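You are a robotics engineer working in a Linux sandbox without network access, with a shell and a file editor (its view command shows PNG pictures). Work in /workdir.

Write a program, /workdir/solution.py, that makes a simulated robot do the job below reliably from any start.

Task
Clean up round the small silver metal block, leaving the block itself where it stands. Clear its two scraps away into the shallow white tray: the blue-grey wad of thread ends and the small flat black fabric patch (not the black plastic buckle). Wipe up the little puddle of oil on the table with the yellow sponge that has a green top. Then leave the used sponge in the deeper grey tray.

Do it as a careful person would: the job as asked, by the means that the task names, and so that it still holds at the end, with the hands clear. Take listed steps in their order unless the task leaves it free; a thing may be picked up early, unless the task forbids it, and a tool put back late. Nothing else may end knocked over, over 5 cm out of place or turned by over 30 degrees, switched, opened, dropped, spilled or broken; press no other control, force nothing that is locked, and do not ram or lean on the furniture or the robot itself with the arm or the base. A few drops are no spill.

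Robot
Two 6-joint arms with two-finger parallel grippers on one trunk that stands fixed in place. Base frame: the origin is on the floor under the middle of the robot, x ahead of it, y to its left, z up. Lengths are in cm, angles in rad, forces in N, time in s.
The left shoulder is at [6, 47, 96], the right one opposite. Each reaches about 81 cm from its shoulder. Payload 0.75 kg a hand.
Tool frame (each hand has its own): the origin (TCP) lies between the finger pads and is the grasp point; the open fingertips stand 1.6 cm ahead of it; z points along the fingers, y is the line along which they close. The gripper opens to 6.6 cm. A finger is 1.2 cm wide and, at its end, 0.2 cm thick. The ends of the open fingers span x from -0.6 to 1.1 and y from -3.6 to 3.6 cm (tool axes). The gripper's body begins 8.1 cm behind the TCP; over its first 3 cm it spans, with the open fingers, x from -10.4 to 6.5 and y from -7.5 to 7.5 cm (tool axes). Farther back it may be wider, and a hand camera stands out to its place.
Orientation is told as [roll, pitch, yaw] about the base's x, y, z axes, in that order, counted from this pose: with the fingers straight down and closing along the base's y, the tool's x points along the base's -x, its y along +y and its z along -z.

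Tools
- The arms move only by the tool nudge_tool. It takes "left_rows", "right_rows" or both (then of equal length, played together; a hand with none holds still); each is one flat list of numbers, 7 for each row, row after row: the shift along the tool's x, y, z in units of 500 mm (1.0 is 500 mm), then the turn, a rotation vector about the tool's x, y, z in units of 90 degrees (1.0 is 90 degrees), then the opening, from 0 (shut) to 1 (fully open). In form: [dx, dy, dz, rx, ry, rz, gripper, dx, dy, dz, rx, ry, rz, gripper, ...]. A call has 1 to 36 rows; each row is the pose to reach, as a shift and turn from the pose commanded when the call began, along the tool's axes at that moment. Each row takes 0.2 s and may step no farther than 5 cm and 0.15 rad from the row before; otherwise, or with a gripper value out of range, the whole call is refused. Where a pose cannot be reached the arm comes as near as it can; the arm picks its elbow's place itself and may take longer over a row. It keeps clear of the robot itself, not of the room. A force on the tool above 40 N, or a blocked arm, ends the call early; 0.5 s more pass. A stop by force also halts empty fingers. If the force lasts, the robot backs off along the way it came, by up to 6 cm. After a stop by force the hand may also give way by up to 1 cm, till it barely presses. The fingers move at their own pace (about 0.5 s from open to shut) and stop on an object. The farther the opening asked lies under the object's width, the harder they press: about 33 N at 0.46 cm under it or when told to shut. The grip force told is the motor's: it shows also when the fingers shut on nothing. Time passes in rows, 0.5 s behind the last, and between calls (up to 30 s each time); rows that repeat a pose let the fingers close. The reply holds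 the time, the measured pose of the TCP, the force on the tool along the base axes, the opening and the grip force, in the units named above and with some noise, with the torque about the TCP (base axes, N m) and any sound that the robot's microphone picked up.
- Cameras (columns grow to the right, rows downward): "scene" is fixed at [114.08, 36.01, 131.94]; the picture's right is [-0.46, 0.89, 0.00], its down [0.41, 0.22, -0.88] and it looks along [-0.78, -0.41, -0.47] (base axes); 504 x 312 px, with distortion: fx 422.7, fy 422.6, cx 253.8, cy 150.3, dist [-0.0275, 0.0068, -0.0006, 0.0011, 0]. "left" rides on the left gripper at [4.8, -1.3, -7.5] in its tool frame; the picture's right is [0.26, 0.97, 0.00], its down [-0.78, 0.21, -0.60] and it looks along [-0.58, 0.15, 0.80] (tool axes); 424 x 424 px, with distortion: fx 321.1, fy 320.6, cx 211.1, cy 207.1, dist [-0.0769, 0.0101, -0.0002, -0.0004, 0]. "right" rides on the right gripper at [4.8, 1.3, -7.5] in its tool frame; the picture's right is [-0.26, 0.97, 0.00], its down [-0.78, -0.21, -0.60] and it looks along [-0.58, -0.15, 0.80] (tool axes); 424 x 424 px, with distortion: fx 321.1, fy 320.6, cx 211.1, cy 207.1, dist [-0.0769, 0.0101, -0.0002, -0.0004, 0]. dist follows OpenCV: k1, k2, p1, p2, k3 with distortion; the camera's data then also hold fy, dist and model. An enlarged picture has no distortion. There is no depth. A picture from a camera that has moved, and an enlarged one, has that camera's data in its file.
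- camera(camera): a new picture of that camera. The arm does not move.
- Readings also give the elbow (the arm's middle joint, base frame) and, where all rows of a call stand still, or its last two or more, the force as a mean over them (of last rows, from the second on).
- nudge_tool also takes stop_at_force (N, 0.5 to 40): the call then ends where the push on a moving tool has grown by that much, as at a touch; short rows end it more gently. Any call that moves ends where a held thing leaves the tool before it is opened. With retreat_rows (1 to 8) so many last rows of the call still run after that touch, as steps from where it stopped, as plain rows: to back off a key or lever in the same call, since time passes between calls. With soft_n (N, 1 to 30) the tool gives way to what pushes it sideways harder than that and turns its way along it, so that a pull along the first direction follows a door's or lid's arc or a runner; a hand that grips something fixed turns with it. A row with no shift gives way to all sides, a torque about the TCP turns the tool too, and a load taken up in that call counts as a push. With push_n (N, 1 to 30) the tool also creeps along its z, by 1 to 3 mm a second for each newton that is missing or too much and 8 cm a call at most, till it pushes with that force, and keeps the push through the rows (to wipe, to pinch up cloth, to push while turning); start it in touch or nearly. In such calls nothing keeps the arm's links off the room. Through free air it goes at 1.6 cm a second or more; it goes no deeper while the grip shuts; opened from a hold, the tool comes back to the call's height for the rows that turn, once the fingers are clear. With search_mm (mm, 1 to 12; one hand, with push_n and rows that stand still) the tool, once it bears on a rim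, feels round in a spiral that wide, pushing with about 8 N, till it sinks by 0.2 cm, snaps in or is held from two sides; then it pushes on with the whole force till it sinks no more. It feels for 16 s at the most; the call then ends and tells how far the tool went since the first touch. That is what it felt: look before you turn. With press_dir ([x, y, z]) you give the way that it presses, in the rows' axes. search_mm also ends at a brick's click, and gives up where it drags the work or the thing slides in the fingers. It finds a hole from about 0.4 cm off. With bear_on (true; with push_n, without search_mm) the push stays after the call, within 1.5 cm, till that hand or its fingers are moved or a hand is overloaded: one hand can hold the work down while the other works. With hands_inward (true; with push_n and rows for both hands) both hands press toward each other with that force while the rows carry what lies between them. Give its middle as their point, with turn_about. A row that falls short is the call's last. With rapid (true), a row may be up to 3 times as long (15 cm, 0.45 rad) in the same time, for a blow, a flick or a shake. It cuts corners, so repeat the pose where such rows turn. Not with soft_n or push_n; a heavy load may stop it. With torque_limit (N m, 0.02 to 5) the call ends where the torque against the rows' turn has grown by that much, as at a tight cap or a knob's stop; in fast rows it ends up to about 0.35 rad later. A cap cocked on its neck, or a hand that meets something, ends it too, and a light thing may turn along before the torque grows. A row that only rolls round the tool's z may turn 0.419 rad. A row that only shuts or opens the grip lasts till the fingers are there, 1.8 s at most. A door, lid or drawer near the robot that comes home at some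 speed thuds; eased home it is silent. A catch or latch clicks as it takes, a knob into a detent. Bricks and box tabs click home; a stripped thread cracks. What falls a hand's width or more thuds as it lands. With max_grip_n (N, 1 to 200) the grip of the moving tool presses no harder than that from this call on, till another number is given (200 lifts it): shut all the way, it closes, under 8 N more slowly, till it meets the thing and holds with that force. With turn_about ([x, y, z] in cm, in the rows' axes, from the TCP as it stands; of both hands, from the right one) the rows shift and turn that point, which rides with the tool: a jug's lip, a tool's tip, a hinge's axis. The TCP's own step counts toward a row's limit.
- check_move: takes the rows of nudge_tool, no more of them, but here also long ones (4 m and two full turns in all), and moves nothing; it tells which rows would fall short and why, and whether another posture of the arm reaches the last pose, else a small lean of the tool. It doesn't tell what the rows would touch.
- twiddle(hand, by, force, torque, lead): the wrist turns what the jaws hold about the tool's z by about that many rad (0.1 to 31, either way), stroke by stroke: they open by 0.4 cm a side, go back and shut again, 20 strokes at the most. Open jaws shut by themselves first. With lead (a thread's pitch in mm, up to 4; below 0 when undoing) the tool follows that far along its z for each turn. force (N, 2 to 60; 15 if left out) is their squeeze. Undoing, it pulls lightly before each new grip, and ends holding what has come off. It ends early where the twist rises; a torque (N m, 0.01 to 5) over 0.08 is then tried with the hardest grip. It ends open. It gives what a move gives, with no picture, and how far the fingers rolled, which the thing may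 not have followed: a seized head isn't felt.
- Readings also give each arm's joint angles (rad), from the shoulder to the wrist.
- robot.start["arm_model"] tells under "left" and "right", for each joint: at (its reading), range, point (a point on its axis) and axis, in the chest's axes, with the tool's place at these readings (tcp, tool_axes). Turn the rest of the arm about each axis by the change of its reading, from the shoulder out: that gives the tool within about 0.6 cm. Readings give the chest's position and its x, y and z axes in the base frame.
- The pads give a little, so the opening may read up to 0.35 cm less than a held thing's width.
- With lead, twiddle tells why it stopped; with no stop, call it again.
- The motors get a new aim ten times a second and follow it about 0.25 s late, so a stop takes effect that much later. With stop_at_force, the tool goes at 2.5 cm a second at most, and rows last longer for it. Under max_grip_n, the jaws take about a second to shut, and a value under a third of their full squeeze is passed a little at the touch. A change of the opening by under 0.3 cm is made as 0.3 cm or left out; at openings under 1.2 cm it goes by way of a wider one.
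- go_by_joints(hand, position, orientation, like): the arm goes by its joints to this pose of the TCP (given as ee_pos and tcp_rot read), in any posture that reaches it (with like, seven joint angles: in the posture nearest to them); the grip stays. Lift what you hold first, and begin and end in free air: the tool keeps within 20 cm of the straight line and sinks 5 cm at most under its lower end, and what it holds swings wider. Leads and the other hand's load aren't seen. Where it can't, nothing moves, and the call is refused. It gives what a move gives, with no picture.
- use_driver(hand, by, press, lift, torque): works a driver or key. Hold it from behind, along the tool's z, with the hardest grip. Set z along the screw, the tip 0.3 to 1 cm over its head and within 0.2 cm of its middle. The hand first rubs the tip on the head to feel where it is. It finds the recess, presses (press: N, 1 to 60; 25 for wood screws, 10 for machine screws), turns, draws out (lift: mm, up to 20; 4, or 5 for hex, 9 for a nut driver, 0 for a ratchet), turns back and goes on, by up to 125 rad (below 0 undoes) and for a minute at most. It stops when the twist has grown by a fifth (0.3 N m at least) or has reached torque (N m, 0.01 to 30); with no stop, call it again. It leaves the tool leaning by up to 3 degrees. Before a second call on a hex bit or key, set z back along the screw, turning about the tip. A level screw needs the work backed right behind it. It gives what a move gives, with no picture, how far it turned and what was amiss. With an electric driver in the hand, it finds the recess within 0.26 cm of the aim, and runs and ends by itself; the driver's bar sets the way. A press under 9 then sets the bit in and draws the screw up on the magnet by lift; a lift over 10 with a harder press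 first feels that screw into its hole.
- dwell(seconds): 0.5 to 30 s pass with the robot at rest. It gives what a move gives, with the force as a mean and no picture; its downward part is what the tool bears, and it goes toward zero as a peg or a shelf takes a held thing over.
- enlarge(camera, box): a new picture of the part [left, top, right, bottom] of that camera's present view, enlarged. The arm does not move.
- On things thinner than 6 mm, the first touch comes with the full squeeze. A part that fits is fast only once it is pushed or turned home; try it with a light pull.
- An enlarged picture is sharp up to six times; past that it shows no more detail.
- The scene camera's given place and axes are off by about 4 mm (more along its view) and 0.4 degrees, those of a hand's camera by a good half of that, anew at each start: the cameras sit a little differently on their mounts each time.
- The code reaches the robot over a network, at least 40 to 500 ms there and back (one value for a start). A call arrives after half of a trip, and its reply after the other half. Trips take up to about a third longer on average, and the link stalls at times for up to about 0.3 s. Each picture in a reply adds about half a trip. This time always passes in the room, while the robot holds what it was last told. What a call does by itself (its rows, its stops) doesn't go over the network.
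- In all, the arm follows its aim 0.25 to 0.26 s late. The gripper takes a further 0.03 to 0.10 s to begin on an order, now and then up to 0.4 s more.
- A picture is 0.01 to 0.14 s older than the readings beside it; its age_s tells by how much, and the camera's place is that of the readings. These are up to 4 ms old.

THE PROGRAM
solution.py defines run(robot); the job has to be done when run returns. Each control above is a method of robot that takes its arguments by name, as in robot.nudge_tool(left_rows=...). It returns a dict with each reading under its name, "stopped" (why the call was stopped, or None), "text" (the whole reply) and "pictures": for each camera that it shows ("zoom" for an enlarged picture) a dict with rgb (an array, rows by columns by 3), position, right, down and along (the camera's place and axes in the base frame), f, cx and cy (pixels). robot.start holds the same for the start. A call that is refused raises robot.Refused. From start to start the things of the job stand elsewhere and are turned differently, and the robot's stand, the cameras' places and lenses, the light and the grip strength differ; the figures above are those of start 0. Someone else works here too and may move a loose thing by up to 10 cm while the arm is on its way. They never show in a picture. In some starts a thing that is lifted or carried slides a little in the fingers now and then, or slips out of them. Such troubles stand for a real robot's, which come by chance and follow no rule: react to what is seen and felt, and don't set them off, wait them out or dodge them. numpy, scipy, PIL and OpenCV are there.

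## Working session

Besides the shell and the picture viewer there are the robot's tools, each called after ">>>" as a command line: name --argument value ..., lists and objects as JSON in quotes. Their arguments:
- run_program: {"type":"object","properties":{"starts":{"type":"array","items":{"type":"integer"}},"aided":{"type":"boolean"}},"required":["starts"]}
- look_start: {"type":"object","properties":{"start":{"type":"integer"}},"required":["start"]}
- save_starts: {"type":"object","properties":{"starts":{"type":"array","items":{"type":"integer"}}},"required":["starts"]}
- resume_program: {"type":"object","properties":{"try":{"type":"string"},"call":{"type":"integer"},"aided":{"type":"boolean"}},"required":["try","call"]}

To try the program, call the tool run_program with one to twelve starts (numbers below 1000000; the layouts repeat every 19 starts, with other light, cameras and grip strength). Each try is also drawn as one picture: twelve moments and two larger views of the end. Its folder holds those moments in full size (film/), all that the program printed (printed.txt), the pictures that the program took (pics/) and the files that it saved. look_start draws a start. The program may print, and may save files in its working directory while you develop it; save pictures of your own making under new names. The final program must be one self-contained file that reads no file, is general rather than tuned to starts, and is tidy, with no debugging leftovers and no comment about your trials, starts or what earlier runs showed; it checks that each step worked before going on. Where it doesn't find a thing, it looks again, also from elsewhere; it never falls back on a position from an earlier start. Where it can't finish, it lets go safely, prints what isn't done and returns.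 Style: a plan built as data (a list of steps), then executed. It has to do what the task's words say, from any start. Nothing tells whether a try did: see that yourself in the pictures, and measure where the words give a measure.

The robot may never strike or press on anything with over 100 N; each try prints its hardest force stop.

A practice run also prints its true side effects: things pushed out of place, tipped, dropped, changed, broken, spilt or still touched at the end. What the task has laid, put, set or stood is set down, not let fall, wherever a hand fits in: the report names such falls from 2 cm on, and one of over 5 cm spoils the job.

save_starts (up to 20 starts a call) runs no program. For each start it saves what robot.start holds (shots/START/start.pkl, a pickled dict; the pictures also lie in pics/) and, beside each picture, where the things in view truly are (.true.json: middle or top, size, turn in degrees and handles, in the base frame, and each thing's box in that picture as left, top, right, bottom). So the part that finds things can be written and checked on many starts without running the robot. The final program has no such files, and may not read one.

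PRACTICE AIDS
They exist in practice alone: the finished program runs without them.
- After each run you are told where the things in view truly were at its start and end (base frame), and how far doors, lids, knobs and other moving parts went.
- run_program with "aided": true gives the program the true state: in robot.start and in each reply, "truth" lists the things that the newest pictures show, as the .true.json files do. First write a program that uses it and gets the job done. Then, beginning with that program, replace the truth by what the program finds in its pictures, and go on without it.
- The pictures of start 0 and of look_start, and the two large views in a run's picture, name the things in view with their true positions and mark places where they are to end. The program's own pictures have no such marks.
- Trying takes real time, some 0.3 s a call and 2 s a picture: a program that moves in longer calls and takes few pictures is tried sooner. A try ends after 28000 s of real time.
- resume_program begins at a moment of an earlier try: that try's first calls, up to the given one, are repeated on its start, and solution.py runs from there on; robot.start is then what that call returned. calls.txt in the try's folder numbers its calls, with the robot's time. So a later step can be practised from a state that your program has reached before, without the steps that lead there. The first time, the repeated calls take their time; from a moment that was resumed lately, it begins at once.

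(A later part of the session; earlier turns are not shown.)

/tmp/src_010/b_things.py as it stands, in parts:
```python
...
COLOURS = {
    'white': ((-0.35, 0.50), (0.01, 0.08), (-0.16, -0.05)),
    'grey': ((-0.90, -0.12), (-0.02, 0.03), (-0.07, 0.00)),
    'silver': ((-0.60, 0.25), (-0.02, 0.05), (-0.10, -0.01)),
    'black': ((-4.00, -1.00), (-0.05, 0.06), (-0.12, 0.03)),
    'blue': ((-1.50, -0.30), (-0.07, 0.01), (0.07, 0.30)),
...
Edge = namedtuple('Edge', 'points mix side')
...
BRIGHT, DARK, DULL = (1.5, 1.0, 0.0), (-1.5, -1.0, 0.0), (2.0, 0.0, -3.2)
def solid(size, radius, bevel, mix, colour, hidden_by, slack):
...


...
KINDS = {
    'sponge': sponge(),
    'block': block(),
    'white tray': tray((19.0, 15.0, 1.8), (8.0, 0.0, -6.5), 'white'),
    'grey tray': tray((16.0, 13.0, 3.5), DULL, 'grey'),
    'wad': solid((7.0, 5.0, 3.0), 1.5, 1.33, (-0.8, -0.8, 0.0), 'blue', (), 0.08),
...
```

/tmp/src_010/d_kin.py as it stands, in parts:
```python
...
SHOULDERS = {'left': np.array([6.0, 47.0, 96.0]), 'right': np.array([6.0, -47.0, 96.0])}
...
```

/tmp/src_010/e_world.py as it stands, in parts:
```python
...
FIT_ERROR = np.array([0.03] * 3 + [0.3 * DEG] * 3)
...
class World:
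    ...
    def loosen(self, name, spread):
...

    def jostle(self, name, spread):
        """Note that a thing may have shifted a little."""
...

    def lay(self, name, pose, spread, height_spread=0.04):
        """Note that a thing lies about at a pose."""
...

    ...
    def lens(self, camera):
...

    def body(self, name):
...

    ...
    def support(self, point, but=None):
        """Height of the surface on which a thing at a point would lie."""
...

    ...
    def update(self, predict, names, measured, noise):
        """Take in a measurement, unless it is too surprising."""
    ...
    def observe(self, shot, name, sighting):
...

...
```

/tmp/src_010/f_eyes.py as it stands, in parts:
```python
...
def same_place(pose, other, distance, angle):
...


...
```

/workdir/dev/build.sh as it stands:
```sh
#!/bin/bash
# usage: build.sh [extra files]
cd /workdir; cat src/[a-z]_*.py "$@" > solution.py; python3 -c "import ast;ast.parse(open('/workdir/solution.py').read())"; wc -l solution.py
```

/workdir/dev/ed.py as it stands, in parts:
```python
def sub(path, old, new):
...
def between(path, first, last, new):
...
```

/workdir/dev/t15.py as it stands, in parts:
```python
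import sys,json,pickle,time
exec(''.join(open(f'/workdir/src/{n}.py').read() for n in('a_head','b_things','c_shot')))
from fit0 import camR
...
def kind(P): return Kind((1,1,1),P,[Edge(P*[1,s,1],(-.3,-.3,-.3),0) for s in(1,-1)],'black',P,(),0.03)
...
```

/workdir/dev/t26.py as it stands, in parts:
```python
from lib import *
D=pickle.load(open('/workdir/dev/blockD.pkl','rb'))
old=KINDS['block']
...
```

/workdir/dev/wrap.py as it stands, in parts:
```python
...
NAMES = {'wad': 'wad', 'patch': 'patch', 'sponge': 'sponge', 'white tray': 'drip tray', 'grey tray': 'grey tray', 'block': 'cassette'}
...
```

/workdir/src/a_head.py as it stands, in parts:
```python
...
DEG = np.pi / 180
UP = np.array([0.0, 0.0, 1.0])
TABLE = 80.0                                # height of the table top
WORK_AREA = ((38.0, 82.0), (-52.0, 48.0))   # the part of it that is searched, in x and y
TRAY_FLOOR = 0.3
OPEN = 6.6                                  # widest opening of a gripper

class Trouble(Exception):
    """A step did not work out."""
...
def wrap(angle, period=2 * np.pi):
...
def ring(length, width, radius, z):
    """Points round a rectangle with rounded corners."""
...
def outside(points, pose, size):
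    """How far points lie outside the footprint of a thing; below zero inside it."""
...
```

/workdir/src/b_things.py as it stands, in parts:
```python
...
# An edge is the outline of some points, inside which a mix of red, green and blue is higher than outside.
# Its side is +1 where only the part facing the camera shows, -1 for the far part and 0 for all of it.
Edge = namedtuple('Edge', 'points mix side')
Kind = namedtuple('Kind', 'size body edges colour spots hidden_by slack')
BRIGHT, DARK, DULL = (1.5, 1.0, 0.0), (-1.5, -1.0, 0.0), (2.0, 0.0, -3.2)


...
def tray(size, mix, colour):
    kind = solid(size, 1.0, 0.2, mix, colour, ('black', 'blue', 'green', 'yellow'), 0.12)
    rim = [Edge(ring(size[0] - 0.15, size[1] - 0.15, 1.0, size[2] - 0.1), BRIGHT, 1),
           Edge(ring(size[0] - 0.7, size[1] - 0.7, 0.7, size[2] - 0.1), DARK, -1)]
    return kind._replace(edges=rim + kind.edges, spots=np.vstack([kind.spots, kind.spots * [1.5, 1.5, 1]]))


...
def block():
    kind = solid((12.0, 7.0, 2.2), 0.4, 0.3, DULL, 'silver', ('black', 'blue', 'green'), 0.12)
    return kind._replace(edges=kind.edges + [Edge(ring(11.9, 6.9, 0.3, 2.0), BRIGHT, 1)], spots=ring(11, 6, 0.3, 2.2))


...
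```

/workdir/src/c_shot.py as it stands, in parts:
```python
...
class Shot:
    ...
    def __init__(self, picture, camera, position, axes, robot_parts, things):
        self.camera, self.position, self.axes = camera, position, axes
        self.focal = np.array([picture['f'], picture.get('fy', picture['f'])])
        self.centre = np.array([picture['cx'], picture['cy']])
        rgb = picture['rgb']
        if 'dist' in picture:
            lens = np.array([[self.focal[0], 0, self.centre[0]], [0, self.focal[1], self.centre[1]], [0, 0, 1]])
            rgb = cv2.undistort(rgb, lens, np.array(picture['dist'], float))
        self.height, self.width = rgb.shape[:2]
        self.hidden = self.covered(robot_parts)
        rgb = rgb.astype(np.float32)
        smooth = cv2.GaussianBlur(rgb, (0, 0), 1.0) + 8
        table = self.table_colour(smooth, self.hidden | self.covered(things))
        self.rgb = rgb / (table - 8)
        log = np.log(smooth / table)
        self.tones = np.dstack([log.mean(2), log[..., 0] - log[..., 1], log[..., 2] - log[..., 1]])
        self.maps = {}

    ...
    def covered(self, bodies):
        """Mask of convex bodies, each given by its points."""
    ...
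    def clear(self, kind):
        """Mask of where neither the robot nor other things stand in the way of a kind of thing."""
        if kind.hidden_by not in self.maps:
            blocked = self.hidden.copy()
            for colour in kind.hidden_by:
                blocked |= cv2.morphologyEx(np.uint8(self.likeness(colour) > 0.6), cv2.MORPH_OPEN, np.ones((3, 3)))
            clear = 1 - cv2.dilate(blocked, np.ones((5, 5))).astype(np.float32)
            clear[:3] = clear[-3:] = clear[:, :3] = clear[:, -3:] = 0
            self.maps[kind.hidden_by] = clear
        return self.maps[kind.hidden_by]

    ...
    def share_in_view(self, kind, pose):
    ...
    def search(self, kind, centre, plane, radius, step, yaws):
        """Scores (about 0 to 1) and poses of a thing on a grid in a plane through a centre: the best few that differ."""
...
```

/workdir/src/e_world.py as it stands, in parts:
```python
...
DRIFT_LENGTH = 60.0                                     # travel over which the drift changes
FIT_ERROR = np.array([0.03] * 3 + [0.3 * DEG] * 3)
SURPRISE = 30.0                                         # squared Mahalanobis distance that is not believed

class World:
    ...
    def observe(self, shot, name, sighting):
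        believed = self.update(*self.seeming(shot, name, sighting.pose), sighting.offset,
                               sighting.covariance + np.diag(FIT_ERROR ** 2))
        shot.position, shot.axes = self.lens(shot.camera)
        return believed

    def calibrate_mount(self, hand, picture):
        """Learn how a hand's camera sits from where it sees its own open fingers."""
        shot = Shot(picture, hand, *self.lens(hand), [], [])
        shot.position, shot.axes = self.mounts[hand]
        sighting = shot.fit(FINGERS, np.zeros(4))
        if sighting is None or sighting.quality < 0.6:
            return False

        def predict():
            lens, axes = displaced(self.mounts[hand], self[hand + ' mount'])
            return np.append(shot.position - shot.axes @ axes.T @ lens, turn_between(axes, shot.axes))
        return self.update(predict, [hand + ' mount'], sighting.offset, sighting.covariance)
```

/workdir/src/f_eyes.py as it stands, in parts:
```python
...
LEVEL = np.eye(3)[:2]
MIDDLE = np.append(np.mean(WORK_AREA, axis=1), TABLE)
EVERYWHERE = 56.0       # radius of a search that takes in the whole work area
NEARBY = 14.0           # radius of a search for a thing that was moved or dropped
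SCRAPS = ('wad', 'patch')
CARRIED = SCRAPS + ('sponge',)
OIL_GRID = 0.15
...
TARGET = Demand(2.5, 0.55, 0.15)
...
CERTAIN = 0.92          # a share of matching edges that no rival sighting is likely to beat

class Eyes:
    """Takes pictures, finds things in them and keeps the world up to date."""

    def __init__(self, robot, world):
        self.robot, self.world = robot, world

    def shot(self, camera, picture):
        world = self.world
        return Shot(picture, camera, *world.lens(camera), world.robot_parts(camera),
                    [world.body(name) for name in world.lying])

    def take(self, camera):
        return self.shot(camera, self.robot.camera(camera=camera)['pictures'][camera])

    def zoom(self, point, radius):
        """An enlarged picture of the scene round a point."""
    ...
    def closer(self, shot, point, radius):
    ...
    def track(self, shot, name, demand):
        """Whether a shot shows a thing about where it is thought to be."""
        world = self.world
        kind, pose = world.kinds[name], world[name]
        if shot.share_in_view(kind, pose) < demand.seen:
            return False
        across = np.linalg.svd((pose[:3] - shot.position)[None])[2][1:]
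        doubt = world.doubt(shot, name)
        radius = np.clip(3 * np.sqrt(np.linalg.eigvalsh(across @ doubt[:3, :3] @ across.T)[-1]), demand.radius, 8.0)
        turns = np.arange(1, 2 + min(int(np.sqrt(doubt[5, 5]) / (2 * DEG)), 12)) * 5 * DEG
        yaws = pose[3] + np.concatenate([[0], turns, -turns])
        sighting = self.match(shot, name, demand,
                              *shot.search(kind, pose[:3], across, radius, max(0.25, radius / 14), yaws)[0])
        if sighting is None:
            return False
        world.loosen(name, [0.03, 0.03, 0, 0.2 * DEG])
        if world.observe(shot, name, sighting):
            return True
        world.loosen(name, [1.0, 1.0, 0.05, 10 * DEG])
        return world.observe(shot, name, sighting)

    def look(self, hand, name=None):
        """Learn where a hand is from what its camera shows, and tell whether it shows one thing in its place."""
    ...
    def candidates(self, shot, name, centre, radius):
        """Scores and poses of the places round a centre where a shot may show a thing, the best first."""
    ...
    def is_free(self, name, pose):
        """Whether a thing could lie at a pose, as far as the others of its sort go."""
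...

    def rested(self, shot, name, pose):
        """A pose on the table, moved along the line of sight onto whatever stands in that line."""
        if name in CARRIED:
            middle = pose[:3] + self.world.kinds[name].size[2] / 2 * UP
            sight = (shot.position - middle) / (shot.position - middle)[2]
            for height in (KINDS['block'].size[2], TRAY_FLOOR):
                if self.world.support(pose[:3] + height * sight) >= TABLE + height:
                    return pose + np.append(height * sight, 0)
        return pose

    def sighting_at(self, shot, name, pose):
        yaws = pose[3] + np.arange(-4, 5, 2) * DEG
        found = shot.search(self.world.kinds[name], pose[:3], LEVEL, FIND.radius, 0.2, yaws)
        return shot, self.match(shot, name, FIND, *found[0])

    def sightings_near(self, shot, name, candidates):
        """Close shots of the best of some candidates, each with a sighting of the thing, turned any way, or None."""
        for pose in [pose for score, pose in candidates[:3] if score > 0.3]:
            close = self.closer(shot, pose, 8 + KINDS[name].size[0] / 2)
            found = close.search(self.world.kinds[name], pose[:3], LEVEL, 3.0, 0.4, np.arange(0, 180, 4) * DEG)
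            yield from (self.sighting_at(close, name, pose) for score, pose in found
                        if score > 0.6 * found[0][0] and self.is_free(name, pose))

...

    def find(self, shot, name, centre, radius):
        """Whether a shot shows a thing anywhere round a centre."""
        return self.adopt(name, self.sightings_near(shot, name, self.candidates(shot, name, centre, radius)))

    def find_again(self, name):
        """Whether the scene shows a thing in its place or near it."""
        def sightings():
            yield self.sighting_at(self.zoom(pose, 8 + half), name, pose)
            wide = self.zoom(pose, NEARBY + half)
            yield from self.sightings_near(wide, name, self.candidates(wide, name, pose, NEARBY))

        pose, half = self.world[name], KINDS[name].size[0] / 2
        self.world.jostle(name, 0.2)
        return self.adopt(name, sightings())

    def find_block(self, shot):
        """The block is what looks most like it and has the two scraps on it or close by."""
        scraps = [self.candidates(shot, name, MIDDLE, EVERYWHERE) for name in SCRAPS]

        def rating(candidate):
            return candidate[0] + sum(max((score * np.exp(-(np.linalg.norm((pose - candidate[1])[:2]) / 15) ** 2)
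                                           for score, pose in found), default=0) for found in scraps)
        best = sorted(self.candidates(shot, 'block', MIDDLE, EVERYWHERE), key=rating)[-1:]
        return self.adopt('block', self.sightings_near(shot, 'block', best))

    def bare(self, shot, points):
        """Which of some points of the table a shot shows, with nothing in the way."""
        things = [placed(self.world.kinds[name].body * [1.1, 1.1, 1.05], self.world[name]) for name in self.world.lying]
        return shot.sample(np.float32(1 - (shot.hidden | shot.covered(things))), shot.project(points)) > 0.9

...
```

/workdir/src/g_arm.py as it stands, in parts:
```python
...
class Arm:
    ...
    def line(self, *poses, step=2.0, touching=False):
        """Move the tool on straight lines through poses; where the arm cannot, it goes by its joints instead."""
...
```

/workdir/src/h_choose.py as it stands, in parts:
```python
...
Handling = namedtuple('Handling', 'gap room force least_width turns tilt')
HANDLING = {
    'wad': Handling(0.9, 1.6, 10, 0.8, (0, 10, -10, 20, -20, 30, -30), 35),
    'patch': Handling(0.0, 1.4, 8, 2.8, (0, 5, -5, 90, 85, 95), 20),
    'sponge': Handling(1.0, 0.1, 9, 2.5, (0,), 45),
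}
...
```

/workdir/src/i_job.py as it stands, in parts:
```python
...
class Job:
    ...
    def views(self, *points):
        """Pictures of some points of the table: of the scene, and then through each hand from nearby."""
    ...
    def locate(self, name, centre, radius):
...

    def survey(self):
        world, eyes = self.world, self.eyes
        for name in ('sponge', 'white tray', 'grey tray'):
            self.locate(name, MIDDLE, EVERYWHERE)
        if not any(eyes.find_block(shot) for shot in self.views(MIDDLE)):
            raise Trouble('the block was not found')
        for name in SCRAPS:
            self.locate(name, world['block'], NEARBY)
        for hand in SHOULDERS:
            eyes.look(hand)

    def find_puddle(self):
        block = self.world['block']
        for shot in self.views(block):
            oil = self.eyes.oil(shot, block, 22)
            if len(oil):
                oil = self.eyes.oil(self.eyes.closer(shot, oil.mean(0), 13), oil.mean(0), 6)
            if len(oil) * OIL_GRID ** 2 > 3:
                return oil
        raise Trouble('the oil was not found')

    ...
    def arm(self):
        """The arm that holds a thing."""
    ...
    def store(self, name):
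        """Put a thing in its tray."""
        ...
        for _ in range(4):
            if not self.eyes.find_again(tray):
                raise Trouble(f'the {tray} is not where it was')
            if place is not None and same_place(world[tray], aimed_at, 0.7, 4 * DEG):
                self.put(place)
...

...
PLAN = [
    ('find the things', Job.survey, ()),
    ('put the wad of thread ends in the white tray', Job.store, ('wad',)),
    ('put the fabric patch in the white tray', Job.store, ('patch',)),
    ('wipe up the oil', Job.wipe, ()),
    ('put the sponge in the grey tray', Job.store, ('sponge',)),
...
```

```bash
cd /workdir; cp -r src /tmp/src_012; cat dev/ed.py; cat > /tmp/e6.py <<'E'
import sys; sys.path.insert(0,'/workdir/dev')
from ed import *
A,B,C,Ew,F,G,H,I=[f'/workdir/src/{n}.py' for n in 'a_head b_things c_shot e_world f_eyes g_arm h_choose i_job'.split()]
sub(A,"TRAY_FLOOR = 0.3\n","TRAY_FLOOR = 0.35\n")
sub(B,"""# Its side is +1 where only the part facing the camera shows, -1 for the far part and 0 for all of it.
""","""# Its side is +1 where only the part facing the camera shows, -1 for the far part and 0 for all of it.
# A kind of thing has its colour at some spots, may be hidden by some colours and things, and strays from
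# its edges by its slack.
""")
sub(B,"BRIGHT, DARK, DULL = (1.5, 1.0, 0.0), (-1.5, -1.0, 0.0), (2.0, 0.0, -3.2)\n",
"BRIGHT, DARK, DULL, WARM = (1.5, 1.0, 0.0), (-1.5, -1.0, 0.0), (2.0, 0.0, -3.2), (7.0, 0.0, -7.0)\nSTRONG = ('black', 'blue', 'green', 'yellow')\n")
sub(B,"kind = solid(size, 1.0, 0.2, mix, colour, ('black', 'blue', 'green', 'yellow'), 0.12)","kind = solid(size, 1.0, 0.2, mix, colour, STRONG + ('block',), 0.12)")
sub(B,"""    kind = solid((12.0, 7.0, 2.2), 0.4, 0.3, DULL, 'silver', ('black', 'blue', 'green'), 0.12)
    return kind._replace(edges=kind.edges + [Edge(ring(11.9, 6.9, 0.3, 2.0), BRIGHT, 1)], spots=ring(11, 6, 0.3, 2.2))
""","""    kind = solid((12.0, 7.0, 2.2), 0.4, 0.3, WARM, 'silver', STRONG + ('white tray', 'grey tray'), 0.12)
    return kind._replace(edges=[Edge(ring(12.0, 7.0, 0.4, 2.0), WARM, 0), Edge(ring(11.85, 6.85, 0.4, 0.22), BRIGHT, 1)],
                         spots=ring(11, 6, 0.3, 2.2))
""")
sub(C,"self.hidden = self.covered(robot_parts)\n","self.hidden, self.things = self.covered(robot_parts), things\n")
sub(C,"self.hidden | self.covered(things))","self.hidden | self.covered(things.values()))")
sub(C,"""            blocked = self.hidden.copy()
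            for colour in kind.hidden_by:
""","""            blocked = self.hidden | self.covered(self.things[name] for name in self.things.keys() & kind.hidden_by)
            for colour in COLOURS.keys() & kind.hidden_by:
""")
sub(Ew,"FIT_ERROR = np.array([0.03] * 3 + [0.3 * DEG] * 3)\n","FIT_ERROR = 0.03\n")
sub(Ew,"""        believed = self.update(*self.seeming(shot, name, sighting.pose), sighting.offset,
                               sighting.covariance + np.diag(FIT_ERROR ** 2))
""","""        kind = self.kinds[name]
        noise = sighting.covariance + np.diag(np.repeat([FIT_ERROR, 2 * kind.slack / kind.size[1]], 3) ** 2)
        believed = self.update(*self.seeming(shot, name, sighting.pose), sighting.offset, noise)
""")
sub(Ew,"*self.lens(hand), [], [])","*self.lens(hand), [], {})")
sub(F,"[world.body(name) for name in world.lying])","{name: world.body(name) for name in world.lying})")
sub(F,"""        if world.observe(shot, name, sighting):
            return True
        world.loosen(name, [1.0, 1.0, 0.05, 10 * DEG])
        return world.observe(shot, name, sighting)
""","""        believed = world.observe(shot, name, sighting)
        if demand is TARGET and not believed:
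            world.loosen(name, [1.0, 1.0, 0.05, 10 * DEG])
            return world.observe(shot, name, sighting)
        return believed
""")
between(F,"    def rested(self","    def sighting_at(self",'''    def lifted(self, shot, name, pose, height):
        """Where a thing that seems to lie on the table would be if it lay at a height above it."""
        sight = shot.position - pose[:3] - self.world.kinds[name].size[2] / 2 * UP
        return pose + np.append(height * sight / sight[2], 0)

    def rested(self, shot, name, pose):
        """A pose on the table, moved along the line of sight onto whatever stands in that line."""
        for height in (KINDS['block'].size[2], TRAY_FLOOR) if name in CARRIED else ():
            if self.world.support(self.lifted(shot, name, pose, height)) >= TABLE + height:
                return self.lifted(shot, name, pose, height)
        return pose

''')
between(F,"    def sightings_near(self","    def find(self",'''    def places_near(self, shot, name, point, radius):
        """A close shot round a point, with the likeliest poses of a thing there, turned any way."""
        close = self.closer(shot, point, 8 + KINDS[name].size[0] / 2)
        found = close.search(self.world.kinds[name], point[:3], LEVEL, radius, 0.4, np.arange(0, 180, 4) * DEG)
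        return close, [pose for score, pose in found if score > 0.6 * found[0][0] and self.is_free(name, pose)]

    def sightings_near(self, shot, name, candidates):
        """Close shots of the best of some candidates, each with a sighting of the thing or None."""
        for point in [pose for score, pose in candidates[:3] if score > 0.3]:
            close, poses = self.places_near(shot, name, point, max(3.0, KINDS[name].size[1] / 3))
            yield from (self.sighting_at(close, name, pose) for pose in poses)

    def adopt(self, name, sightings):
        """Take the best of some sightings for a thing's place, if there is any; an earlier one has the edge."""
        world, best = self.world, None
        for shot, sighting in sightings:
            if sighting and (best is None or evidence(sighting) > evidence(best[2]) + 0.08):
                best = shot, name, sighting
                if sighting.quality > CERTAIN:
                    break
        if best is None:
            return False
        if name in world.lying and same_place(best[2].pose, world[name], 1.2, 6 * DEG) and world.observe(*best):
            return True
        world.lay(name, best[2].pose, 4.0)
        return world.observe(*best)

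''')
between(F,"    def find_again(self","    def bare(self",'''    def find_again(self, name):
        """Whether the scene shows a thing in its place or, if that place is in view, near it."""
        def sightings():
            close = self.zoom(pose, 8 + half)
            yield self.sighting_at(close, name, pose)
            if close.share_in_view(self.world.kinds[name], pose) > 0.5:
                wide = self.zoom(pose, NEARBY + half)
                yield from self.sightings_near(wide, name, self.candidates(wide, name, pose, NEARBY))

        pose, half = self.world[name], KINDS[name].size[0] / 2
        self.world.jostle(name, 0.2)
        return self.adopt(name, sightings())

    def find_block(self, shot):
        """Whether a shot shows the block under the wad, which is the easier of the two to spot."""
        def sightings():
            for _, seeming in self.candidates(shot, 'wad', MIDDLE, EVERYWHERE)[:3]:
                wad = self.lifted(shot, 'wad', seeming, size[2])
                close, poses = self.places_near(shot, 'block', np.append(wad[:2], TABLE), 5.0)
                yield from (self.sighting_at(close, 'block', pose) for pose in poses if outside(wad, pose, size) < 0)

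        size = KINDS['block'].size
        return self.adopt('block', sightings())

''')
sub(F,"""class Eyes:""",'''def evidence(sighting):
    """The share of a thing's outline that matches, less twice the share that shows and does not."""
    return sighting.seen * (3 * sighting.quality - 2)


class Eyes:''')
sub(H,"Handling(1.0, 0.1, 9, 2.5, (0,), 45)","Handling(1.0, 0.1, 9, 2.9, (0,), 45)")
between(I,"    def survey(self","    def find_puddle(self",'''    def survey(self):
        if not any(self.eyes.find_block(shot) for shot in self.views(MIDDLE)):
            self.locate('block', MIDDLE, EVERYWHERE)
        for name in ('sponge', 'white tray', 'grey tray'):
            self.locate(name, MIDDLE, EVERYWHERE)
        for name in SCRAPS:
            self.locate(name, self.world['block'], NEARBY)
        for hand in SHOULDERS:
            self.eyes.look(hand)

''')
sub(I,"""        world = self.world
        for hand, legs in journeys:
            if self.hold:
""","""        world = self.world
        if self.hold and self.arm.opening < HANDLING[name].least_width:
            raise Trouble(f'the {name} has rolled over in the fingers')
        for hand, legs in journeys:
            if self.hold:
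""")
sub(I,"""            if not self.eyes.find_again(tray):
                raise Trouble(f'the {tray} is not where it was')
""","""            self.eyes.find_again(tray)
""")
E
python3 /tmp/e6.py; git diff --stat 2>/dev/null; sed -n 75,150p src/f_eyes.py
```

```text
def sub(path, old, new):
    path = '/workdir/' + path; s = open(path).read(); assert s.count(old) == 1, (path, s.count(old), old); open(path, 'w').write(s.replace(old, new))
def between(path, first, last, new):
    path = '/workdir/' + path; s = open(path).read(); i = s.index(first); j = s.index(last, i + 1) if last else len(s); open(path, 'w').write(s[:i] + new + s[j:])
            if other != name and other in self.world.lying:
                self.track(shot, other, LANDMARK)
        return name in self.world.lying and self.track(shot, name, TARGET)

    def candidates(self, shot, name, centre, radius):
        """Scores and poses of the places round a centre where a shot may show a thing, the best first."""
        kind, found = self.world.kinds[name], []
        tile = 14.0 if shot.camera == 'scene' and radius > NEARBY else 7.0
        line = np.arange(-np.ceil(radius / tile - 0.5), np.ceil(radius / tile - 0.5) + 1) * tile
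        yaws = np.arange(0, 180, 15 if kind.size[0] < 9 else 7.5) * DEG
        (near, far), (right, left) = WORK_AREA
        for middle in (np.array([centre[0] + x, centre[1] + y, TABLE]) for x in line for y in line):
            if not (near - 3 < middle[0] < far + 3 and right - 3 < middle[1] < left + 3):
                continue
            if shot.covered([middle + slab(tile, tile, 0, 1, 0.1, 0.1)]).any():
                score, pose = shot.search(kind, middle, LEVEL, tile / 2, 0.7, yaws)[0]
                pose = self.rested(shot, name, pose)
                if np.linalg.norm(pose[:2] - centre[:2]) < radius and self.is_free(name, pose):
                    found.append((score, pose))
        return sorted(found, key=lambda candidate: -candidate[0])

    def is_free(self, name, pose):
        """Whether a thing could lie at a pose, as far as the others of its sort go."""
        return all(outside(pose, self.world[other], KINDS[other].size) > 1
                   for other in self.world.lying - {name} if (other in CARRIED) == (name in CARRIED))

    def rested(self, shot, name, pose):
        """A pose on the table, moved along the line of sight onto whatever stands in that line."""
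        if name in CARRIED:
            middle = pose[:3] + self.world.kinds[name].size[2] / 2 * UP
            sight = (shot.position - middle) / (shot.position - middle)[2]
            for height in (KINDS['block'].size[2], TRAY_FLOOR):
                if self.world.support(pose[:3] + height * sight) >= TABLE + height:
                    return pose + np.append(height * sight, 0)
        return pose

    def sighting_at(self, shot, name, pose):
        yaws = pose[3] + np.arange(-4, 5, 2) * DEG
        found = shot.search(self.world.kinds[name], pose[:3], LEVEL, FIND.radius, 0.2, yaws)
        return shot, self.match(shot, name, FIND, *found[0])

    def sightings_near(self, shot, name, candidates):
        """Close shots of the best of some candidates, each with a sighting of the thing, turned any way, or None."""
        for pose in [pose for score, pose in candidates[:3] if score > 0.3]:
            close = self.closer(shot, pose, 8 + KINDS[name].size[0] / 2)
            found = close.search(self.world.kinds[name], pose[:3], LEVEL, 3.0, 0.4, np.arange(0, 180, 4) * DEG)
            yield from (self.sighting_at(close, name, pose) for score, pose in found
                        if score > 0.6 * found[0][0] and self.is_free(name, pose))

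    def adopt(self, name, sightings):
        """Take the best of some sightings for a thing's place, if there is any; an earlier one has the edge."""
        world, best = self.world, None
        for shot, sighting in sightings:
            if sighting and (best is None or sighting.quality > best[2].quality + 0.04):
                best = shot, name, sighting
                if sighting.quality > CERTAIN:
                    break
        if best is None:
            return False
        if name in world.lying and same_place(best[2].pose, world[name], 1.2, 6 * DEG) and world.observe(*best):
            return True
        world.lay(name, best[2].pose, 4.0)
        return world.observe(*best)

    def find(self, shot, name, centre, radius):
        """Whether a shot shows a thing anywhere round a centre."""
        return self.adopt(name, self.sightings_near(shot, name, self.candidates(shot, name, centre, radius)))

    def find_again(self, name):
        """Whether the scene shows a thing in its place or near it."""
        def sightings():
            yield self.sighting_at(self.zoom(pose, 8 + half), name, pose)
            wide = self.zoom(pose, NEARBY + half)
            yield from self.sightings_near(wide, name, self.candidates(wide, name, pose, NEARBY))

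        pose, half = self.world[name], KINDS[name].size[0] / 2Traceback (most recent call last):
  File "/tmp/e6.py", line 4, in <module>
    sub(A,"TRAY_FLOOR = 0.3\n","TRAY_FLOOR = 0.35\n")
    ~~~^^^^^^^^^^^^^^^^^^^^^^^^^^^^^^^^^^^^^^^^^^^^^^
  File "/workdir/dev/ed.py", line 2, in sub
    path = '/workdir/' + path; s = open(path).read(); assert s.count(old) == 1, (path, s.count(old), old); open(path, 'w').write(s.replace(old, new))
                                   ~~~~^^^^^^
FileNotFoundError: [Errno 2] No such file or directory: '/workdir//workdir/src/a_head.py'
```

```bash
cd /workdir; sed -i "s#f'/workdir/src/{n}.py'#f'src/{n}.py'#" /tmp/e6.py; python3 /tmp/e6.py && cat > dev/ex_survey.py <<'E'


def _survey_report(job):
    job.puddle = job.find_puddle()
    t = {}
    for n, kw, o in LOG:
        for x in o.get('truth', []):
            for k, v in NAMES.items():
                if v in x['name'] and 'centre' in x: t[k] = x
    ref = job.world['wad'][:2] - t['wad']['centre'][:2]
    print('SURVEY', len(LOG), ' '.join(f"{k[:5]} {np.linalg.norm(job.world[k][:2] - t[k]['centre'][:2] - ref):.1f}" + (f"/{wrap(job.world[k][3] - t[k]['yaw'] * DEG, np.pi / 2) / DEG:.0f}" if 'yaw' in t[k] else '') for k in t), f'oil {len(job.puddle) * OIL_GRID ** 2:.0f}')
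PLAN[1:] = [('report', _survey_report, ())]
E
dev/build.sh dev/wrap.py dev/ex_survey.py
```

```text
1610 solution.py
```

>>> run_program --starts '[12,14,6,5,13,16,17,18,31,33,25,30]' --aided true

```text
start 12: the program ran to its end; ended at 33 s after 22 calls; force stops 0; side effects: sponge was laid on the spill, not wiped over it; picture: runs/013_start12/film.png
truly, at the start (base frame, cm): wad of thread ends middle [64.8, -14.0, 83.7], turned 0.0 degrees; drip tray top [55.0, -34.5, 80.3], turned 165.0 degrees; hook patch middle [58.5, -14.0, 82.5], turned 0.0 degrees; sponge middle [46.9, -6.5, 81.6]; empty grey tray top [58.5, 19.6, 80.3], turned 120.0 degrees; drip tray middle [55.0, -34.5, 80.9], turned 165.0 degrees; silica gel cassette middle [62.0, -14.0, 81.1], turned 0.0 degrees; empty grey tray middle [58.5, 19.6, 81.7], turned 120.0 degrees
truly, at the end (base frame, cm): wad of thread ends middle [64.8, -14.0, 83.7], turned 0.0 degrees; drip tray top [55.0, -34.5, 80.3], turned 165.0 degrees; hook patch middle [58.5, -14.0, 82.5], turned 0.0 degrees; sponge middle [46.9, -6.5, 81.6]; empty grey tray top [58.5, 19.6, 80.3], turned 120.0 degrees; empty grey tray middle [58.5, 19.6, 81.7], turned 120.0 degrees; silica gel cassette middle [62.0, -14.0, 81.1], turned 0.0 degrees; buckle middle [76.0, 7.0, 80.5], turned 0.0 degrees; drip tray middle [55.0, -34.5, 80.9], turned 165.0 degrees
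SURVEY 23 wad 0.0/1 patch 5.1/-0 spong 5.0 white 5.0/-0 block 2.6/-1 grey  5.1/-0 oil 21
The job is done.

start 14: the program ran to its end; ended at 35 s after 23 calls; force stops 0; side effects: sponge was laid on the spill, not wiped over it; picture: runs/013_start14/film.png
truly, at the start (base frame, cm): wad of thread ends middle [64.8, -14.0, 83.7], turned 0.0 degrees; drip tray top [48.5, -33.6, 80.3], turned -91.0 degrees; hook patch middle [58.5, -14.0, 82.5], turned 0.0 degrees; sponge middle [47.7, 0.8, 81.6]; empty grey tray top [48.7, 25.1, 80.3], turned -5.0 degrees; empty grey tray middle [48.7, 25.1, 81.7], turned -5.0 degrees; drip tray middle [48.5, -33.6, 80.9], turned -91.0 degrees
truly, at the end (base frame, cm): wad of thread ends middle [64.8, -14.0, 83.7], turned 0.0 degrees; drip tray top [48.5, -33.6, 80.3], turned -91.0 degrees; hook patch middle [58.5, -14.0, 82.5], turned 0.0 degrees; sponge middle [47.7, 0.8, 81.6]; empty grey tray top [48.7, 25.1, 80.3], turned -5.0 degrees; empty grey tray middle [48.7, 25.1, 81.7], turned -5.0 degrees; drip tray middle [48.5, -33.6, 80.9], turned -91.0 degrees
SURVEY 24 wad 0.0/0 patch 0.1/0 spong 0.2 grey  0.4/1 white 0.1/-0 block 0.1/0 oil 23
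The job is done.

start 6: the program ran to its end; ended at 26 s after 20 calls; force stops 0; side effects: sponge was laid on the spill, not wiped over it; picture: runs/013_start6/film.png
truly, at the start (base frame, cm): wad of thread ends middle [64.8, -9.0, 83.7], turned 0.0 degrees; drip tray top [65.9, -24.3, 80.3], turned 81.0 degrees; hook patch middle [58.5, -9.0, 82.5], turned 0.0 degrees; sponge middle [47.9, 0.0, 81.6]; empty grey tray top [53.0, 21.0, 80.3], turned 104.0 degrees; empty grey tray middle [53.0, 21.0, 81.7], turned 104.0 degrees; silica gel cassette middle [62.0, -9.0, 81.1], turned 0.0 degrees
truly, at the end (base frame, cm): wad of thread ends middle [64.8, -9.0, 83.7], turned 0.0 degrees; drip tray top [65.9, -24.3, 80.3], turned 81.0 degrees; hook patch middle [58.5, -9.0, 82.5], turned 0.0 degrees; sponge middle [47.9, 0.0, 81.6]; empty grey tray top [53.0, 21.0, 80.3], turned 104.0 degrees; empty grey tray middle [53.0, 21.0, 81.7], turned 104.0 degrees
SURVEY 21 wad 0.0/-1 patch 0.0/0 spong 0.1 grey  0.2/-0 block 0.1/1 oil 22
The job is done.

start 5: the program ran to its end; ended at 23 s after 19 calls; force stops 0; side effects: sponge was laid on the spill, not wiped over it; picture: runs/013_start5/film.png
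truly, at the start (base frame, cm): wad of thread ends middle [64.8, -9.0, 83.7], turned 0.0 degrees; drip tray top [57.0, -28.7, 80.3], turned 168.0 degrees; hook patch middle [58.5, -9.0, 82.5], turned 0.0 degrees; sponge middle [44.3, -7.4, 81.6]; empty grey tray top [57.1, 26.6, 80.3], turned -69.0 degrees; drip tray middle [57.0, -28.7, 80.9], turned 168.0 degrees; silica gel cassette middle [62.0, -9.0, 81.1], turned 0.0 degrees; empty grey tray middle [57.1, 26.6, 81.7], turned -69.0 degrees
truly, at the end (base frame, cm): wad of thread ends middle [64.8, -9.0, 83.7], turned 0.0 degrees; drip tray top [57.0, -28.7, 80.3], turned 168.0 degrees; hook patch middle [58.5, -9.0, 82.5], turned 0.0 degrees; sponge middle [44.3, -7.4, 81.6]; empty grey tray top [57.1, 26.6, 80.3], turned -69.0 degrees; empty grey tray middle [57.1, 26.6, 81.7], turned -69.0 degrees; drip tray middle [57.0, -28.7, 80.9], turned 168.0 degrees
SURVEY 20 wad 0.0/-0 patch 0.0/-0 spong 0.2 white 0.1/-0 block 0.0/0 grey  0.4/-0 oil 24
The job is done.

start 13: the program ran to its end; ended at 22 s after 20 calls; force stops 0; side effects: sponge was laid on the spill, not wiped over it; picture: runs/013_start13/film.png
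truly, at the start (base frame, cm): wad of thread ends middle [64.8, -9.0, 83.7], turned 0.0 degrees; drip tray top [49.4, -27.5, 80.3], turned -120.0 degrees; hook patch middle [58.5, -9.0, 82.5], turned 0.0 degrees; sponge middle [50.1, 15.3, 81.6]; empty grey tray top [52.0, 30.5, 80.3], turned 21.0 degrees; empty grey tray middle [52.0, 30.5, 81.7], turned 21.0 degrees; drip tray middle [49.4, -27.5, 80.9], turned -120.0 degrees; silica gel cassette middle [62.0, -9.0, 81.1], turned 0.0 degrees; buckle middle [76.0, 12.0, 80.5], turned 0.0 degrees
truly, at the end (base frame, cm): wad of thread ends middle [64.8, -9.0, 83.7], turned 0.0 degrees; drip tray top [49.4, -27.5, 80.3], turned -120.0 degrees; hook patch middle [58.5, -9.0, 82.5], turned 0.0 degrees; sponge middle [50.1, 15.3, 81.6]; empty grey tray top [52.0, 30.5, 80.3], turned 21.0 degrees; drip tray middle [49.4, -27.5, 80.9], turned -120.0 degrees; empty grey tray middle [52.0, 30.5, 81.7], turned 21.0 degrees
SURVEY 21 wad 0.0/-0 patch 0.1/-0 spong 0.1 grey  0.1/-1 white 0.2/-0 block 0.1/-0 oil 21
The job is done.

start 16: the program ran to its end; ended at 32 s after 20 calls; force stops 0; side effects: sponge was laid on the spill, not wiped over it; picture: runs/013_start16/film.png
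truly, at the start (base frame, cm): wad of thread ends middle [64.8, -9.0, 83.7], turned 0.0 degrees; drip tray top [66.1, -27.0, 80.3], turned -65.0 degrees; hook patch middle [58.5, -9.0, 82.5], turned 0.0 degrees; sponge middle [45.1, 3.8, 81.6]; empty grey tray top [56.4, 27.0, 80.3], turned 29.0 degrees; empty grey tray middle [56.4, 27.0, 81.7], turned 29.0 degrees; silica gel cassette middle [62.0, -9.0, 81.1], turned 0.0 degrees; drip tray middle [66.1, -27.0, 80.9], turned -65.0 degrees
truly, at the end (base frame, cm): wad of thread ends middle [64.8, -9.0, 83.7], turned 0.0 degrees; drip tray top [66.1, -27.0, 80.3], turned -65.0 degrees; hook patch middle [58.5, -9.0, 82.5], turned 0.0 degrees; sponge middle [45.1, 3.8, 81.6]; empty grey tray top [56.4, 27.0, 80.3], turned 29.0 degrees; empty grey tray middle [56.4, 27.0, 81.7], turned 29.0 degrees
SURVEY 21 wad 0.0/-1 patch 0.1/-0 spong 0.3 grey  0.3/-0 block 0.2/1 white 0.2/0 oil 22
The job is done.

start 17: the program ran to its end; ended at 22 s after 19 calls; force stops 0; side effects: sponge was laid on the spill, not wiped over it; picture: runs/013_start17/film.png
truly, at the start (base frame, cm): wad of thread ends middle [64.8, -9.0, 83.7], turned 0.0 degrees; drip tray top [68.4, -27.5, 80.3], turned -36.0 degrees; hook patch middle [58.5, -9.0, 82.5], turned 0.0 degrees; sponge middle [45.7, -5.4, 81.6]; empty grey tray top [47.0, 28.4, 80.3], turned -162.0 degrees; empty grey tray middle [47.0, 28.4, 81.7], turned -162.0 degrees; silica gel cassette middle [62.0, -9.0, 81.1], turned 0.0 degrees
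truly, at the end (base frame, cm): wad of thread ends middle [64.8, -9.0, 83.7], turned 0.0 degrees; drip tray top [68.4, -27.5, 80.3], turned -36.0 degrees; hook patch middle [58.5, -9.0, 82.5], turned 0.0 degrees; sponge middle [45.7, -5.4, 81.6]; empty grey tray top [47.0, 28.4, 80.3], turned -162.0 degrees; empty grey tray middle [47.0, 28.4, 81.7], turned -162.0 degrees
SURVEY 20 wad 0.0/-1 patch 0.1/1 spong 0.4 grey  0.7/1 block 0.1/0 oil 23
The job is done.

start 18: the program ran to its end; ended at 29 s after 19 calls; force stops 0; side effects: sponge was laid on the spill, not wiped over it; picture: runs/013_start18/film.png
truly, at the start (base frame, cm): wad of thread ends middle [64.8, -9.0, 83.7], turned 0.0 degrees; drip tray top [59.6, -27.9, 80.3], turned -27.0 degrees; hook patch middle [58.5, -9.0, 82.5], turned 0.0 degrees; sponge middle [47.7, 1.8, 81.6]; empty grey tray top [47.3, 23.8, 80.3], turned 174.0 degrees; empty grey tray middle [47.3, 23.8, 81.7], turned 174.0 degrees; drip tray middle [59.6, -27.9, 80.9], turned -27.0 degrees; silica gel cassette middle [62.0, -9.0, 81.1], turned 0.0 degrees
truly, at the end (base frame, cm): wad of thread ends middle [64.8, -9.0, 83.7], turned 0.0 degrees; drip tray top [59.6, -27.9, 80.3], turned -27.0 degrees; hook patch middle [58.5, -9.0, 82.5], turned 0.0 degrees; sponge middle [47.7, 1.8, 81.6]; empty grey tray top [47.3, 23.8, 80.3], turned 174.0 degrees; empty grey tray middle [47.3, 23.8, 81.7], turned 174.0 degrees; drip tray middle [59.6, -27.9, 80.9], turned -27.0 degrees
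SURVEY 20 wad 0.0/0 patch 0.1/0 spong 0.2 grey  0.2/-0 white 0.1/0 block 0.3/-0 oil 24
The job is done.

start 31: the program ran to its end; ended at 30 s after 18 calls; force stops 0; side effects: sponge was laid on the spill, not wiped over it; picture: runs/013_start31/film.png
truly, at the start (base frame, cm): wad of thread ends middle [64.8, -14.0, 83.7], turned 0.0 degrees; drip tray top [55.0, -34.5, 80.3], turned 165.0 degrees; hook patch middle [58.5, -14.0, 82.5], turned 0.0 degrees; sponge middle [46.9, -6.5, 81.6]; empty grey tray top [58.5, 19.6, 80.3], turned 120.0 degrees; drip tray middle [55.0, -34.5, 80.9], turned 165.0 degrees; empty grey tray middle [58.5, 19.6, 81.7], turned 120.0 degrees; silica gel cassette middle [62.0, -14.0, 81.1], turned 0.0 degrees
truly, at the end (base frame, cm): wad of thread ends middle [64.8, -14.0, 83.7], turned 0.0 degrees; drip tray top [55.0, -34.5, 80.3], turned 165.0 degrees; hook patch middle [58.5, -14.0, 82.5], turned 0.0 degrees; sponge middle [46.9, -6.5, 81.6]; empty grey tray top [58.5, 19.6, 80.3], turned 120.0 degrees; drip tray middle [55.0, -34.5, 80.9], turned 165.0 degrees; empty grey tray middle [58.5, 19.6, 81.7], turned 120.0 degrees
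SURVEY 19 wad 0.0/-0 patch 0.0/-0 spong 0.2 white 0.2/-0 grey  0.2/0 block 0.1/0 oil 24
The job is done.

start 33: the program ran to its end; ended at 23 s after 18 calls; force stops 0; side effects: sponge was laid on the spill, not wiped over it; picture: runs/013_start33/film.png
truly, at the start (base frame, cm): wad of thread ends middle [64.8, -14.0, 83.7], turned 0.0 degrees; drip tray top [48.5, -33.6, 80.3], turned -91.0 degrees; hook patch middle [58.5, -14.0, 82.5], turned 0.0 degrees; sponge middle [47.7, 0.8, 81.6]; empty grey tray top [48.7, 25.1, 80.3], turned -5.0 degrees; empty grey tray middle [48.7, 25.1, 81.7], turned -5.0 degrees; drip tray middle [48.5, -33.6, 80.9], turned -91.0 degrees; silica gel cassette middle [62.0, -14.0, 81.1], turned 0.0 degrees
truly, at the end (base frame, cm): wad of thread ends middle [64.8, -14.0, 83.7], turned 0.0 degrees; drip tray top [48.5, -33.6, 80.3], turned -91.0 degrees; hook patch middle [58.5, -14.0, 82.5], turned 0.0 degrees; sponge middle [47.7, 0.8, 81.6]; empty grey tray top [48.7, 25.1, 80.3], turned -5.0 degrees; empty grey tray middle [48.7, 25.1, 81.7], turned -5.0 degrees; drip tray middle [48.5, -33.6, 80.9], turned -91.0 degrees
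SURVEY 19 wad 0.0/1 patch 0.1/0 spong 0.2 grey  0.4/0 white 0.2/-0 block 0.1/1 oil 23
The job is done.

start 25: the program ran to its end; ended at 25 s after 19 calls; force stops 0; side effects: sponge was laid on the spill, not wiped over it; picture: runs/013_start25/film.png
truly, at the start (base frame, cm): wad of thread ends middle [64.8, -9.0, 83.7], turned 0.0 degrees; drip tray top [65.9, -24.3, 80.3], turned 81.0 degrees; hook patch middle [58.5, -9.0, 82.5], turned 0.0 degrees; sponge middle [47.9, 0.0, 81.6]; empty grey tray top [53.0, 21.0, 80.3], turned 104.0 degrees; empty grey tray middle [53.0, 21.0, 81.7], turned 104.0 degrees; silica gel cassette middle [62.0, -9.0, 81.1], turned 0.0 degrees
truly, at the end (base frame, cm): wad of thread ends middle [64.8, -9.0, 83.7], turned 0.0 degrees; drip tray top [65.9, -24.3, 80.3], turned 81.0 degrees; hook patch middle [58.5, -9.0, 82.5], turned 0.0 degrees; sponge middle [47.9, 0.0, 81.6]; empty grey tray top [53.0, 21.0, 80.3], turned 104.0 degrees; empty grey tray middle [53.0, 21.0, 81.7], turned 104.0 degrees
SURVEY 20 wad 0.0/-1 patch 0.0/-0 spong 0.0 grey  0.2/-0 block 0.0/0 oil 24
The job is done.

start 30: the program ran to its end; ended at 37 s after 23 calls; force stops 0; side effects: sponge was laid on the spill, not wiped over it; picture: runs/013_start30/film.png
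truly, at the start (base frame, cm): wad of thread ends middle [64.8, -9.0, 83.7], turned 0.0 degrees; drip tray top [46.3, -25.0, 80.3], turned -83.0 degrees; hook patch middle [58.5, -9.0, 82.5], turned 0.0 degrees; sponge middle [46.3, 2.5, 81.6]; empty grey tray top [54.8, 19.7, 80.3], turned 136.0 degrees; empty grey tray middle [54.8, 19.7, 81.7], turned 136.0 degrees; drip tray middle [46.3, -25.0, 80.9], turned -83.0 degrees; silica gel cassette middle [62.0, -9.0, 81.1], turned 0.0 degrees
truly, at the end (base frame, cm): wad of thread ends middle [64.8, -9.0, 83.7], turned 0.0 degrees; drip tray top [46.3, -25.0, 80.3], turned -83.0 degrees; hook patch middle [58.5, -9.0, 82.5], turned 0.0 degrees; sponge middle [46.3, 2.5, 81.6]; empty grey tray top [54.8, 19.7, 80.3], turned 136.0 degrees; drip tray middle [46.3, -25.0, 80.9], turned -83.0 degrees; empty grey tray middle [54.8, 19.7, 81.7], turned 136.0 degrees
SURVEY 24 wad 0.0/1 patch 0.0/0 spong 0.1 grey  0.0/-1 white 0.1/0 block 0.1/1 oil 23
The job is done.
```

```bash
cd /workdir; cut -c1-250 runs/013_start12/dbg.txt; grep -h "adopt white" runs/013_start{6,17,25}/dbg.txt | cut -c1-200; python3 dev/sheet.py /tmp/s.png 3 1.0 $(ls runs/013_start12/d0*.jpg | head -9)
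```

```text
1 t4 l 17 [ 24.01  28.94 107.69]   F14 w 6.6 0.0 st 0.00  
2 t8 r 12 [ 24.08 -28.92 107.93]   F15 w 6.6 0.0 st 0.00  
4 adopt block True block 0.63/0.97/0.7 x1 [ 60.45 -13.01  80.     1.55] 
## locate sponge [60. -2. 80.] 56.0
6 adopt sponge True spong 0.76/1.00/1.0 x1 [46.61 -6.31 80.    2.18] T[46.9, -6.5, 81.6]y125^83.2
## locate white tray [60. -2. 80.] 56.0
8 adopt white tray True white 0.72/1.00/0.9 x0 [ 54.78 -34.45  80.     2.88] T[55.0, -34.5, 80.9]y165.0t0
## locate grey tray [60. -2. 80.] 56.0
10 adopt grey tray True grey  0.76/0.99/0.8 x0 [58.19 19.76 80.    0.52] T[58.5, 19.6, 81.7]y120.0t0
## locate wad [ 60.49 -11.56  80.     1.56] 14.0
14 adopt wad True wad 0.56/0.72/1.0 0.47/0.68/1.0 0.46/0.55/1.0 0.49/0.68/1.0 0.56/0.72/1.0 0.47/0.67/1.0 0.46/0.54/1.0 0.49/0.68/1.0 0.70/0.66/1.0 0.53/0.70/1.0 0.50/0.66/1.0 0.45/0.64/1.0 x3 [63.87 -9.13 80.    1.6 ] T[64.8, -14.0, 83.7]y0.0t0
## locate patch [ 60.47 -11.69  80.     1.56] 14.0
16 adopt patch True patch 0.91/1.00/1.0 x0 [ 58.25 -14.14  82.2    0.  ] T[58.5, -14.0, 82.5]y0.0t0
17 look l None False spong 0.83/1.00/1.0 x3 | block 0.05 | white 0.53/0.70/0.5 | grey  0.64/0.99/0.6 x0 | wad 0.14/0.60/1.0 | patch 0.83/0.93/1.0 x3
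18 look r None False spong 0.89/1.00/1.0 x2 | block 0.21/0.31/0.8 | white 0.36/0.83/0.3 | grey  0.70/0.90/0.9 x4 | wad 0.05 | patch 0.67/0.81/1.0 x1
19 OIL 0.0 
20 t32 l 28 [ 45.16   5.17 100.69]   F29 w 6.6 0.1 st 0.83  
21 look l None False spong 0.70/1.00/0.8 x2 | block 0.20/0.32/0.8 | wad 0.05 | patch 0.76/0.86/1.0 x1
22 OIL 20.9 [60.65 -1.91 80.  ]
22 OIL 20.8 [60.66 -1.91 80.  ]
8 adopt white tray True white 0.69/1.00/0.7 x0 [ 65.68 -24.82  80.     1.41] 
8 adopt white tray True white 0.75/1.00/0.8 x0 [ 69.89 -27.87  80.     2.53] 
8 adopt white tray True white 0.68/1.00/0.8 x0 [ 64.4  -24.35  80.     1.41] 
```

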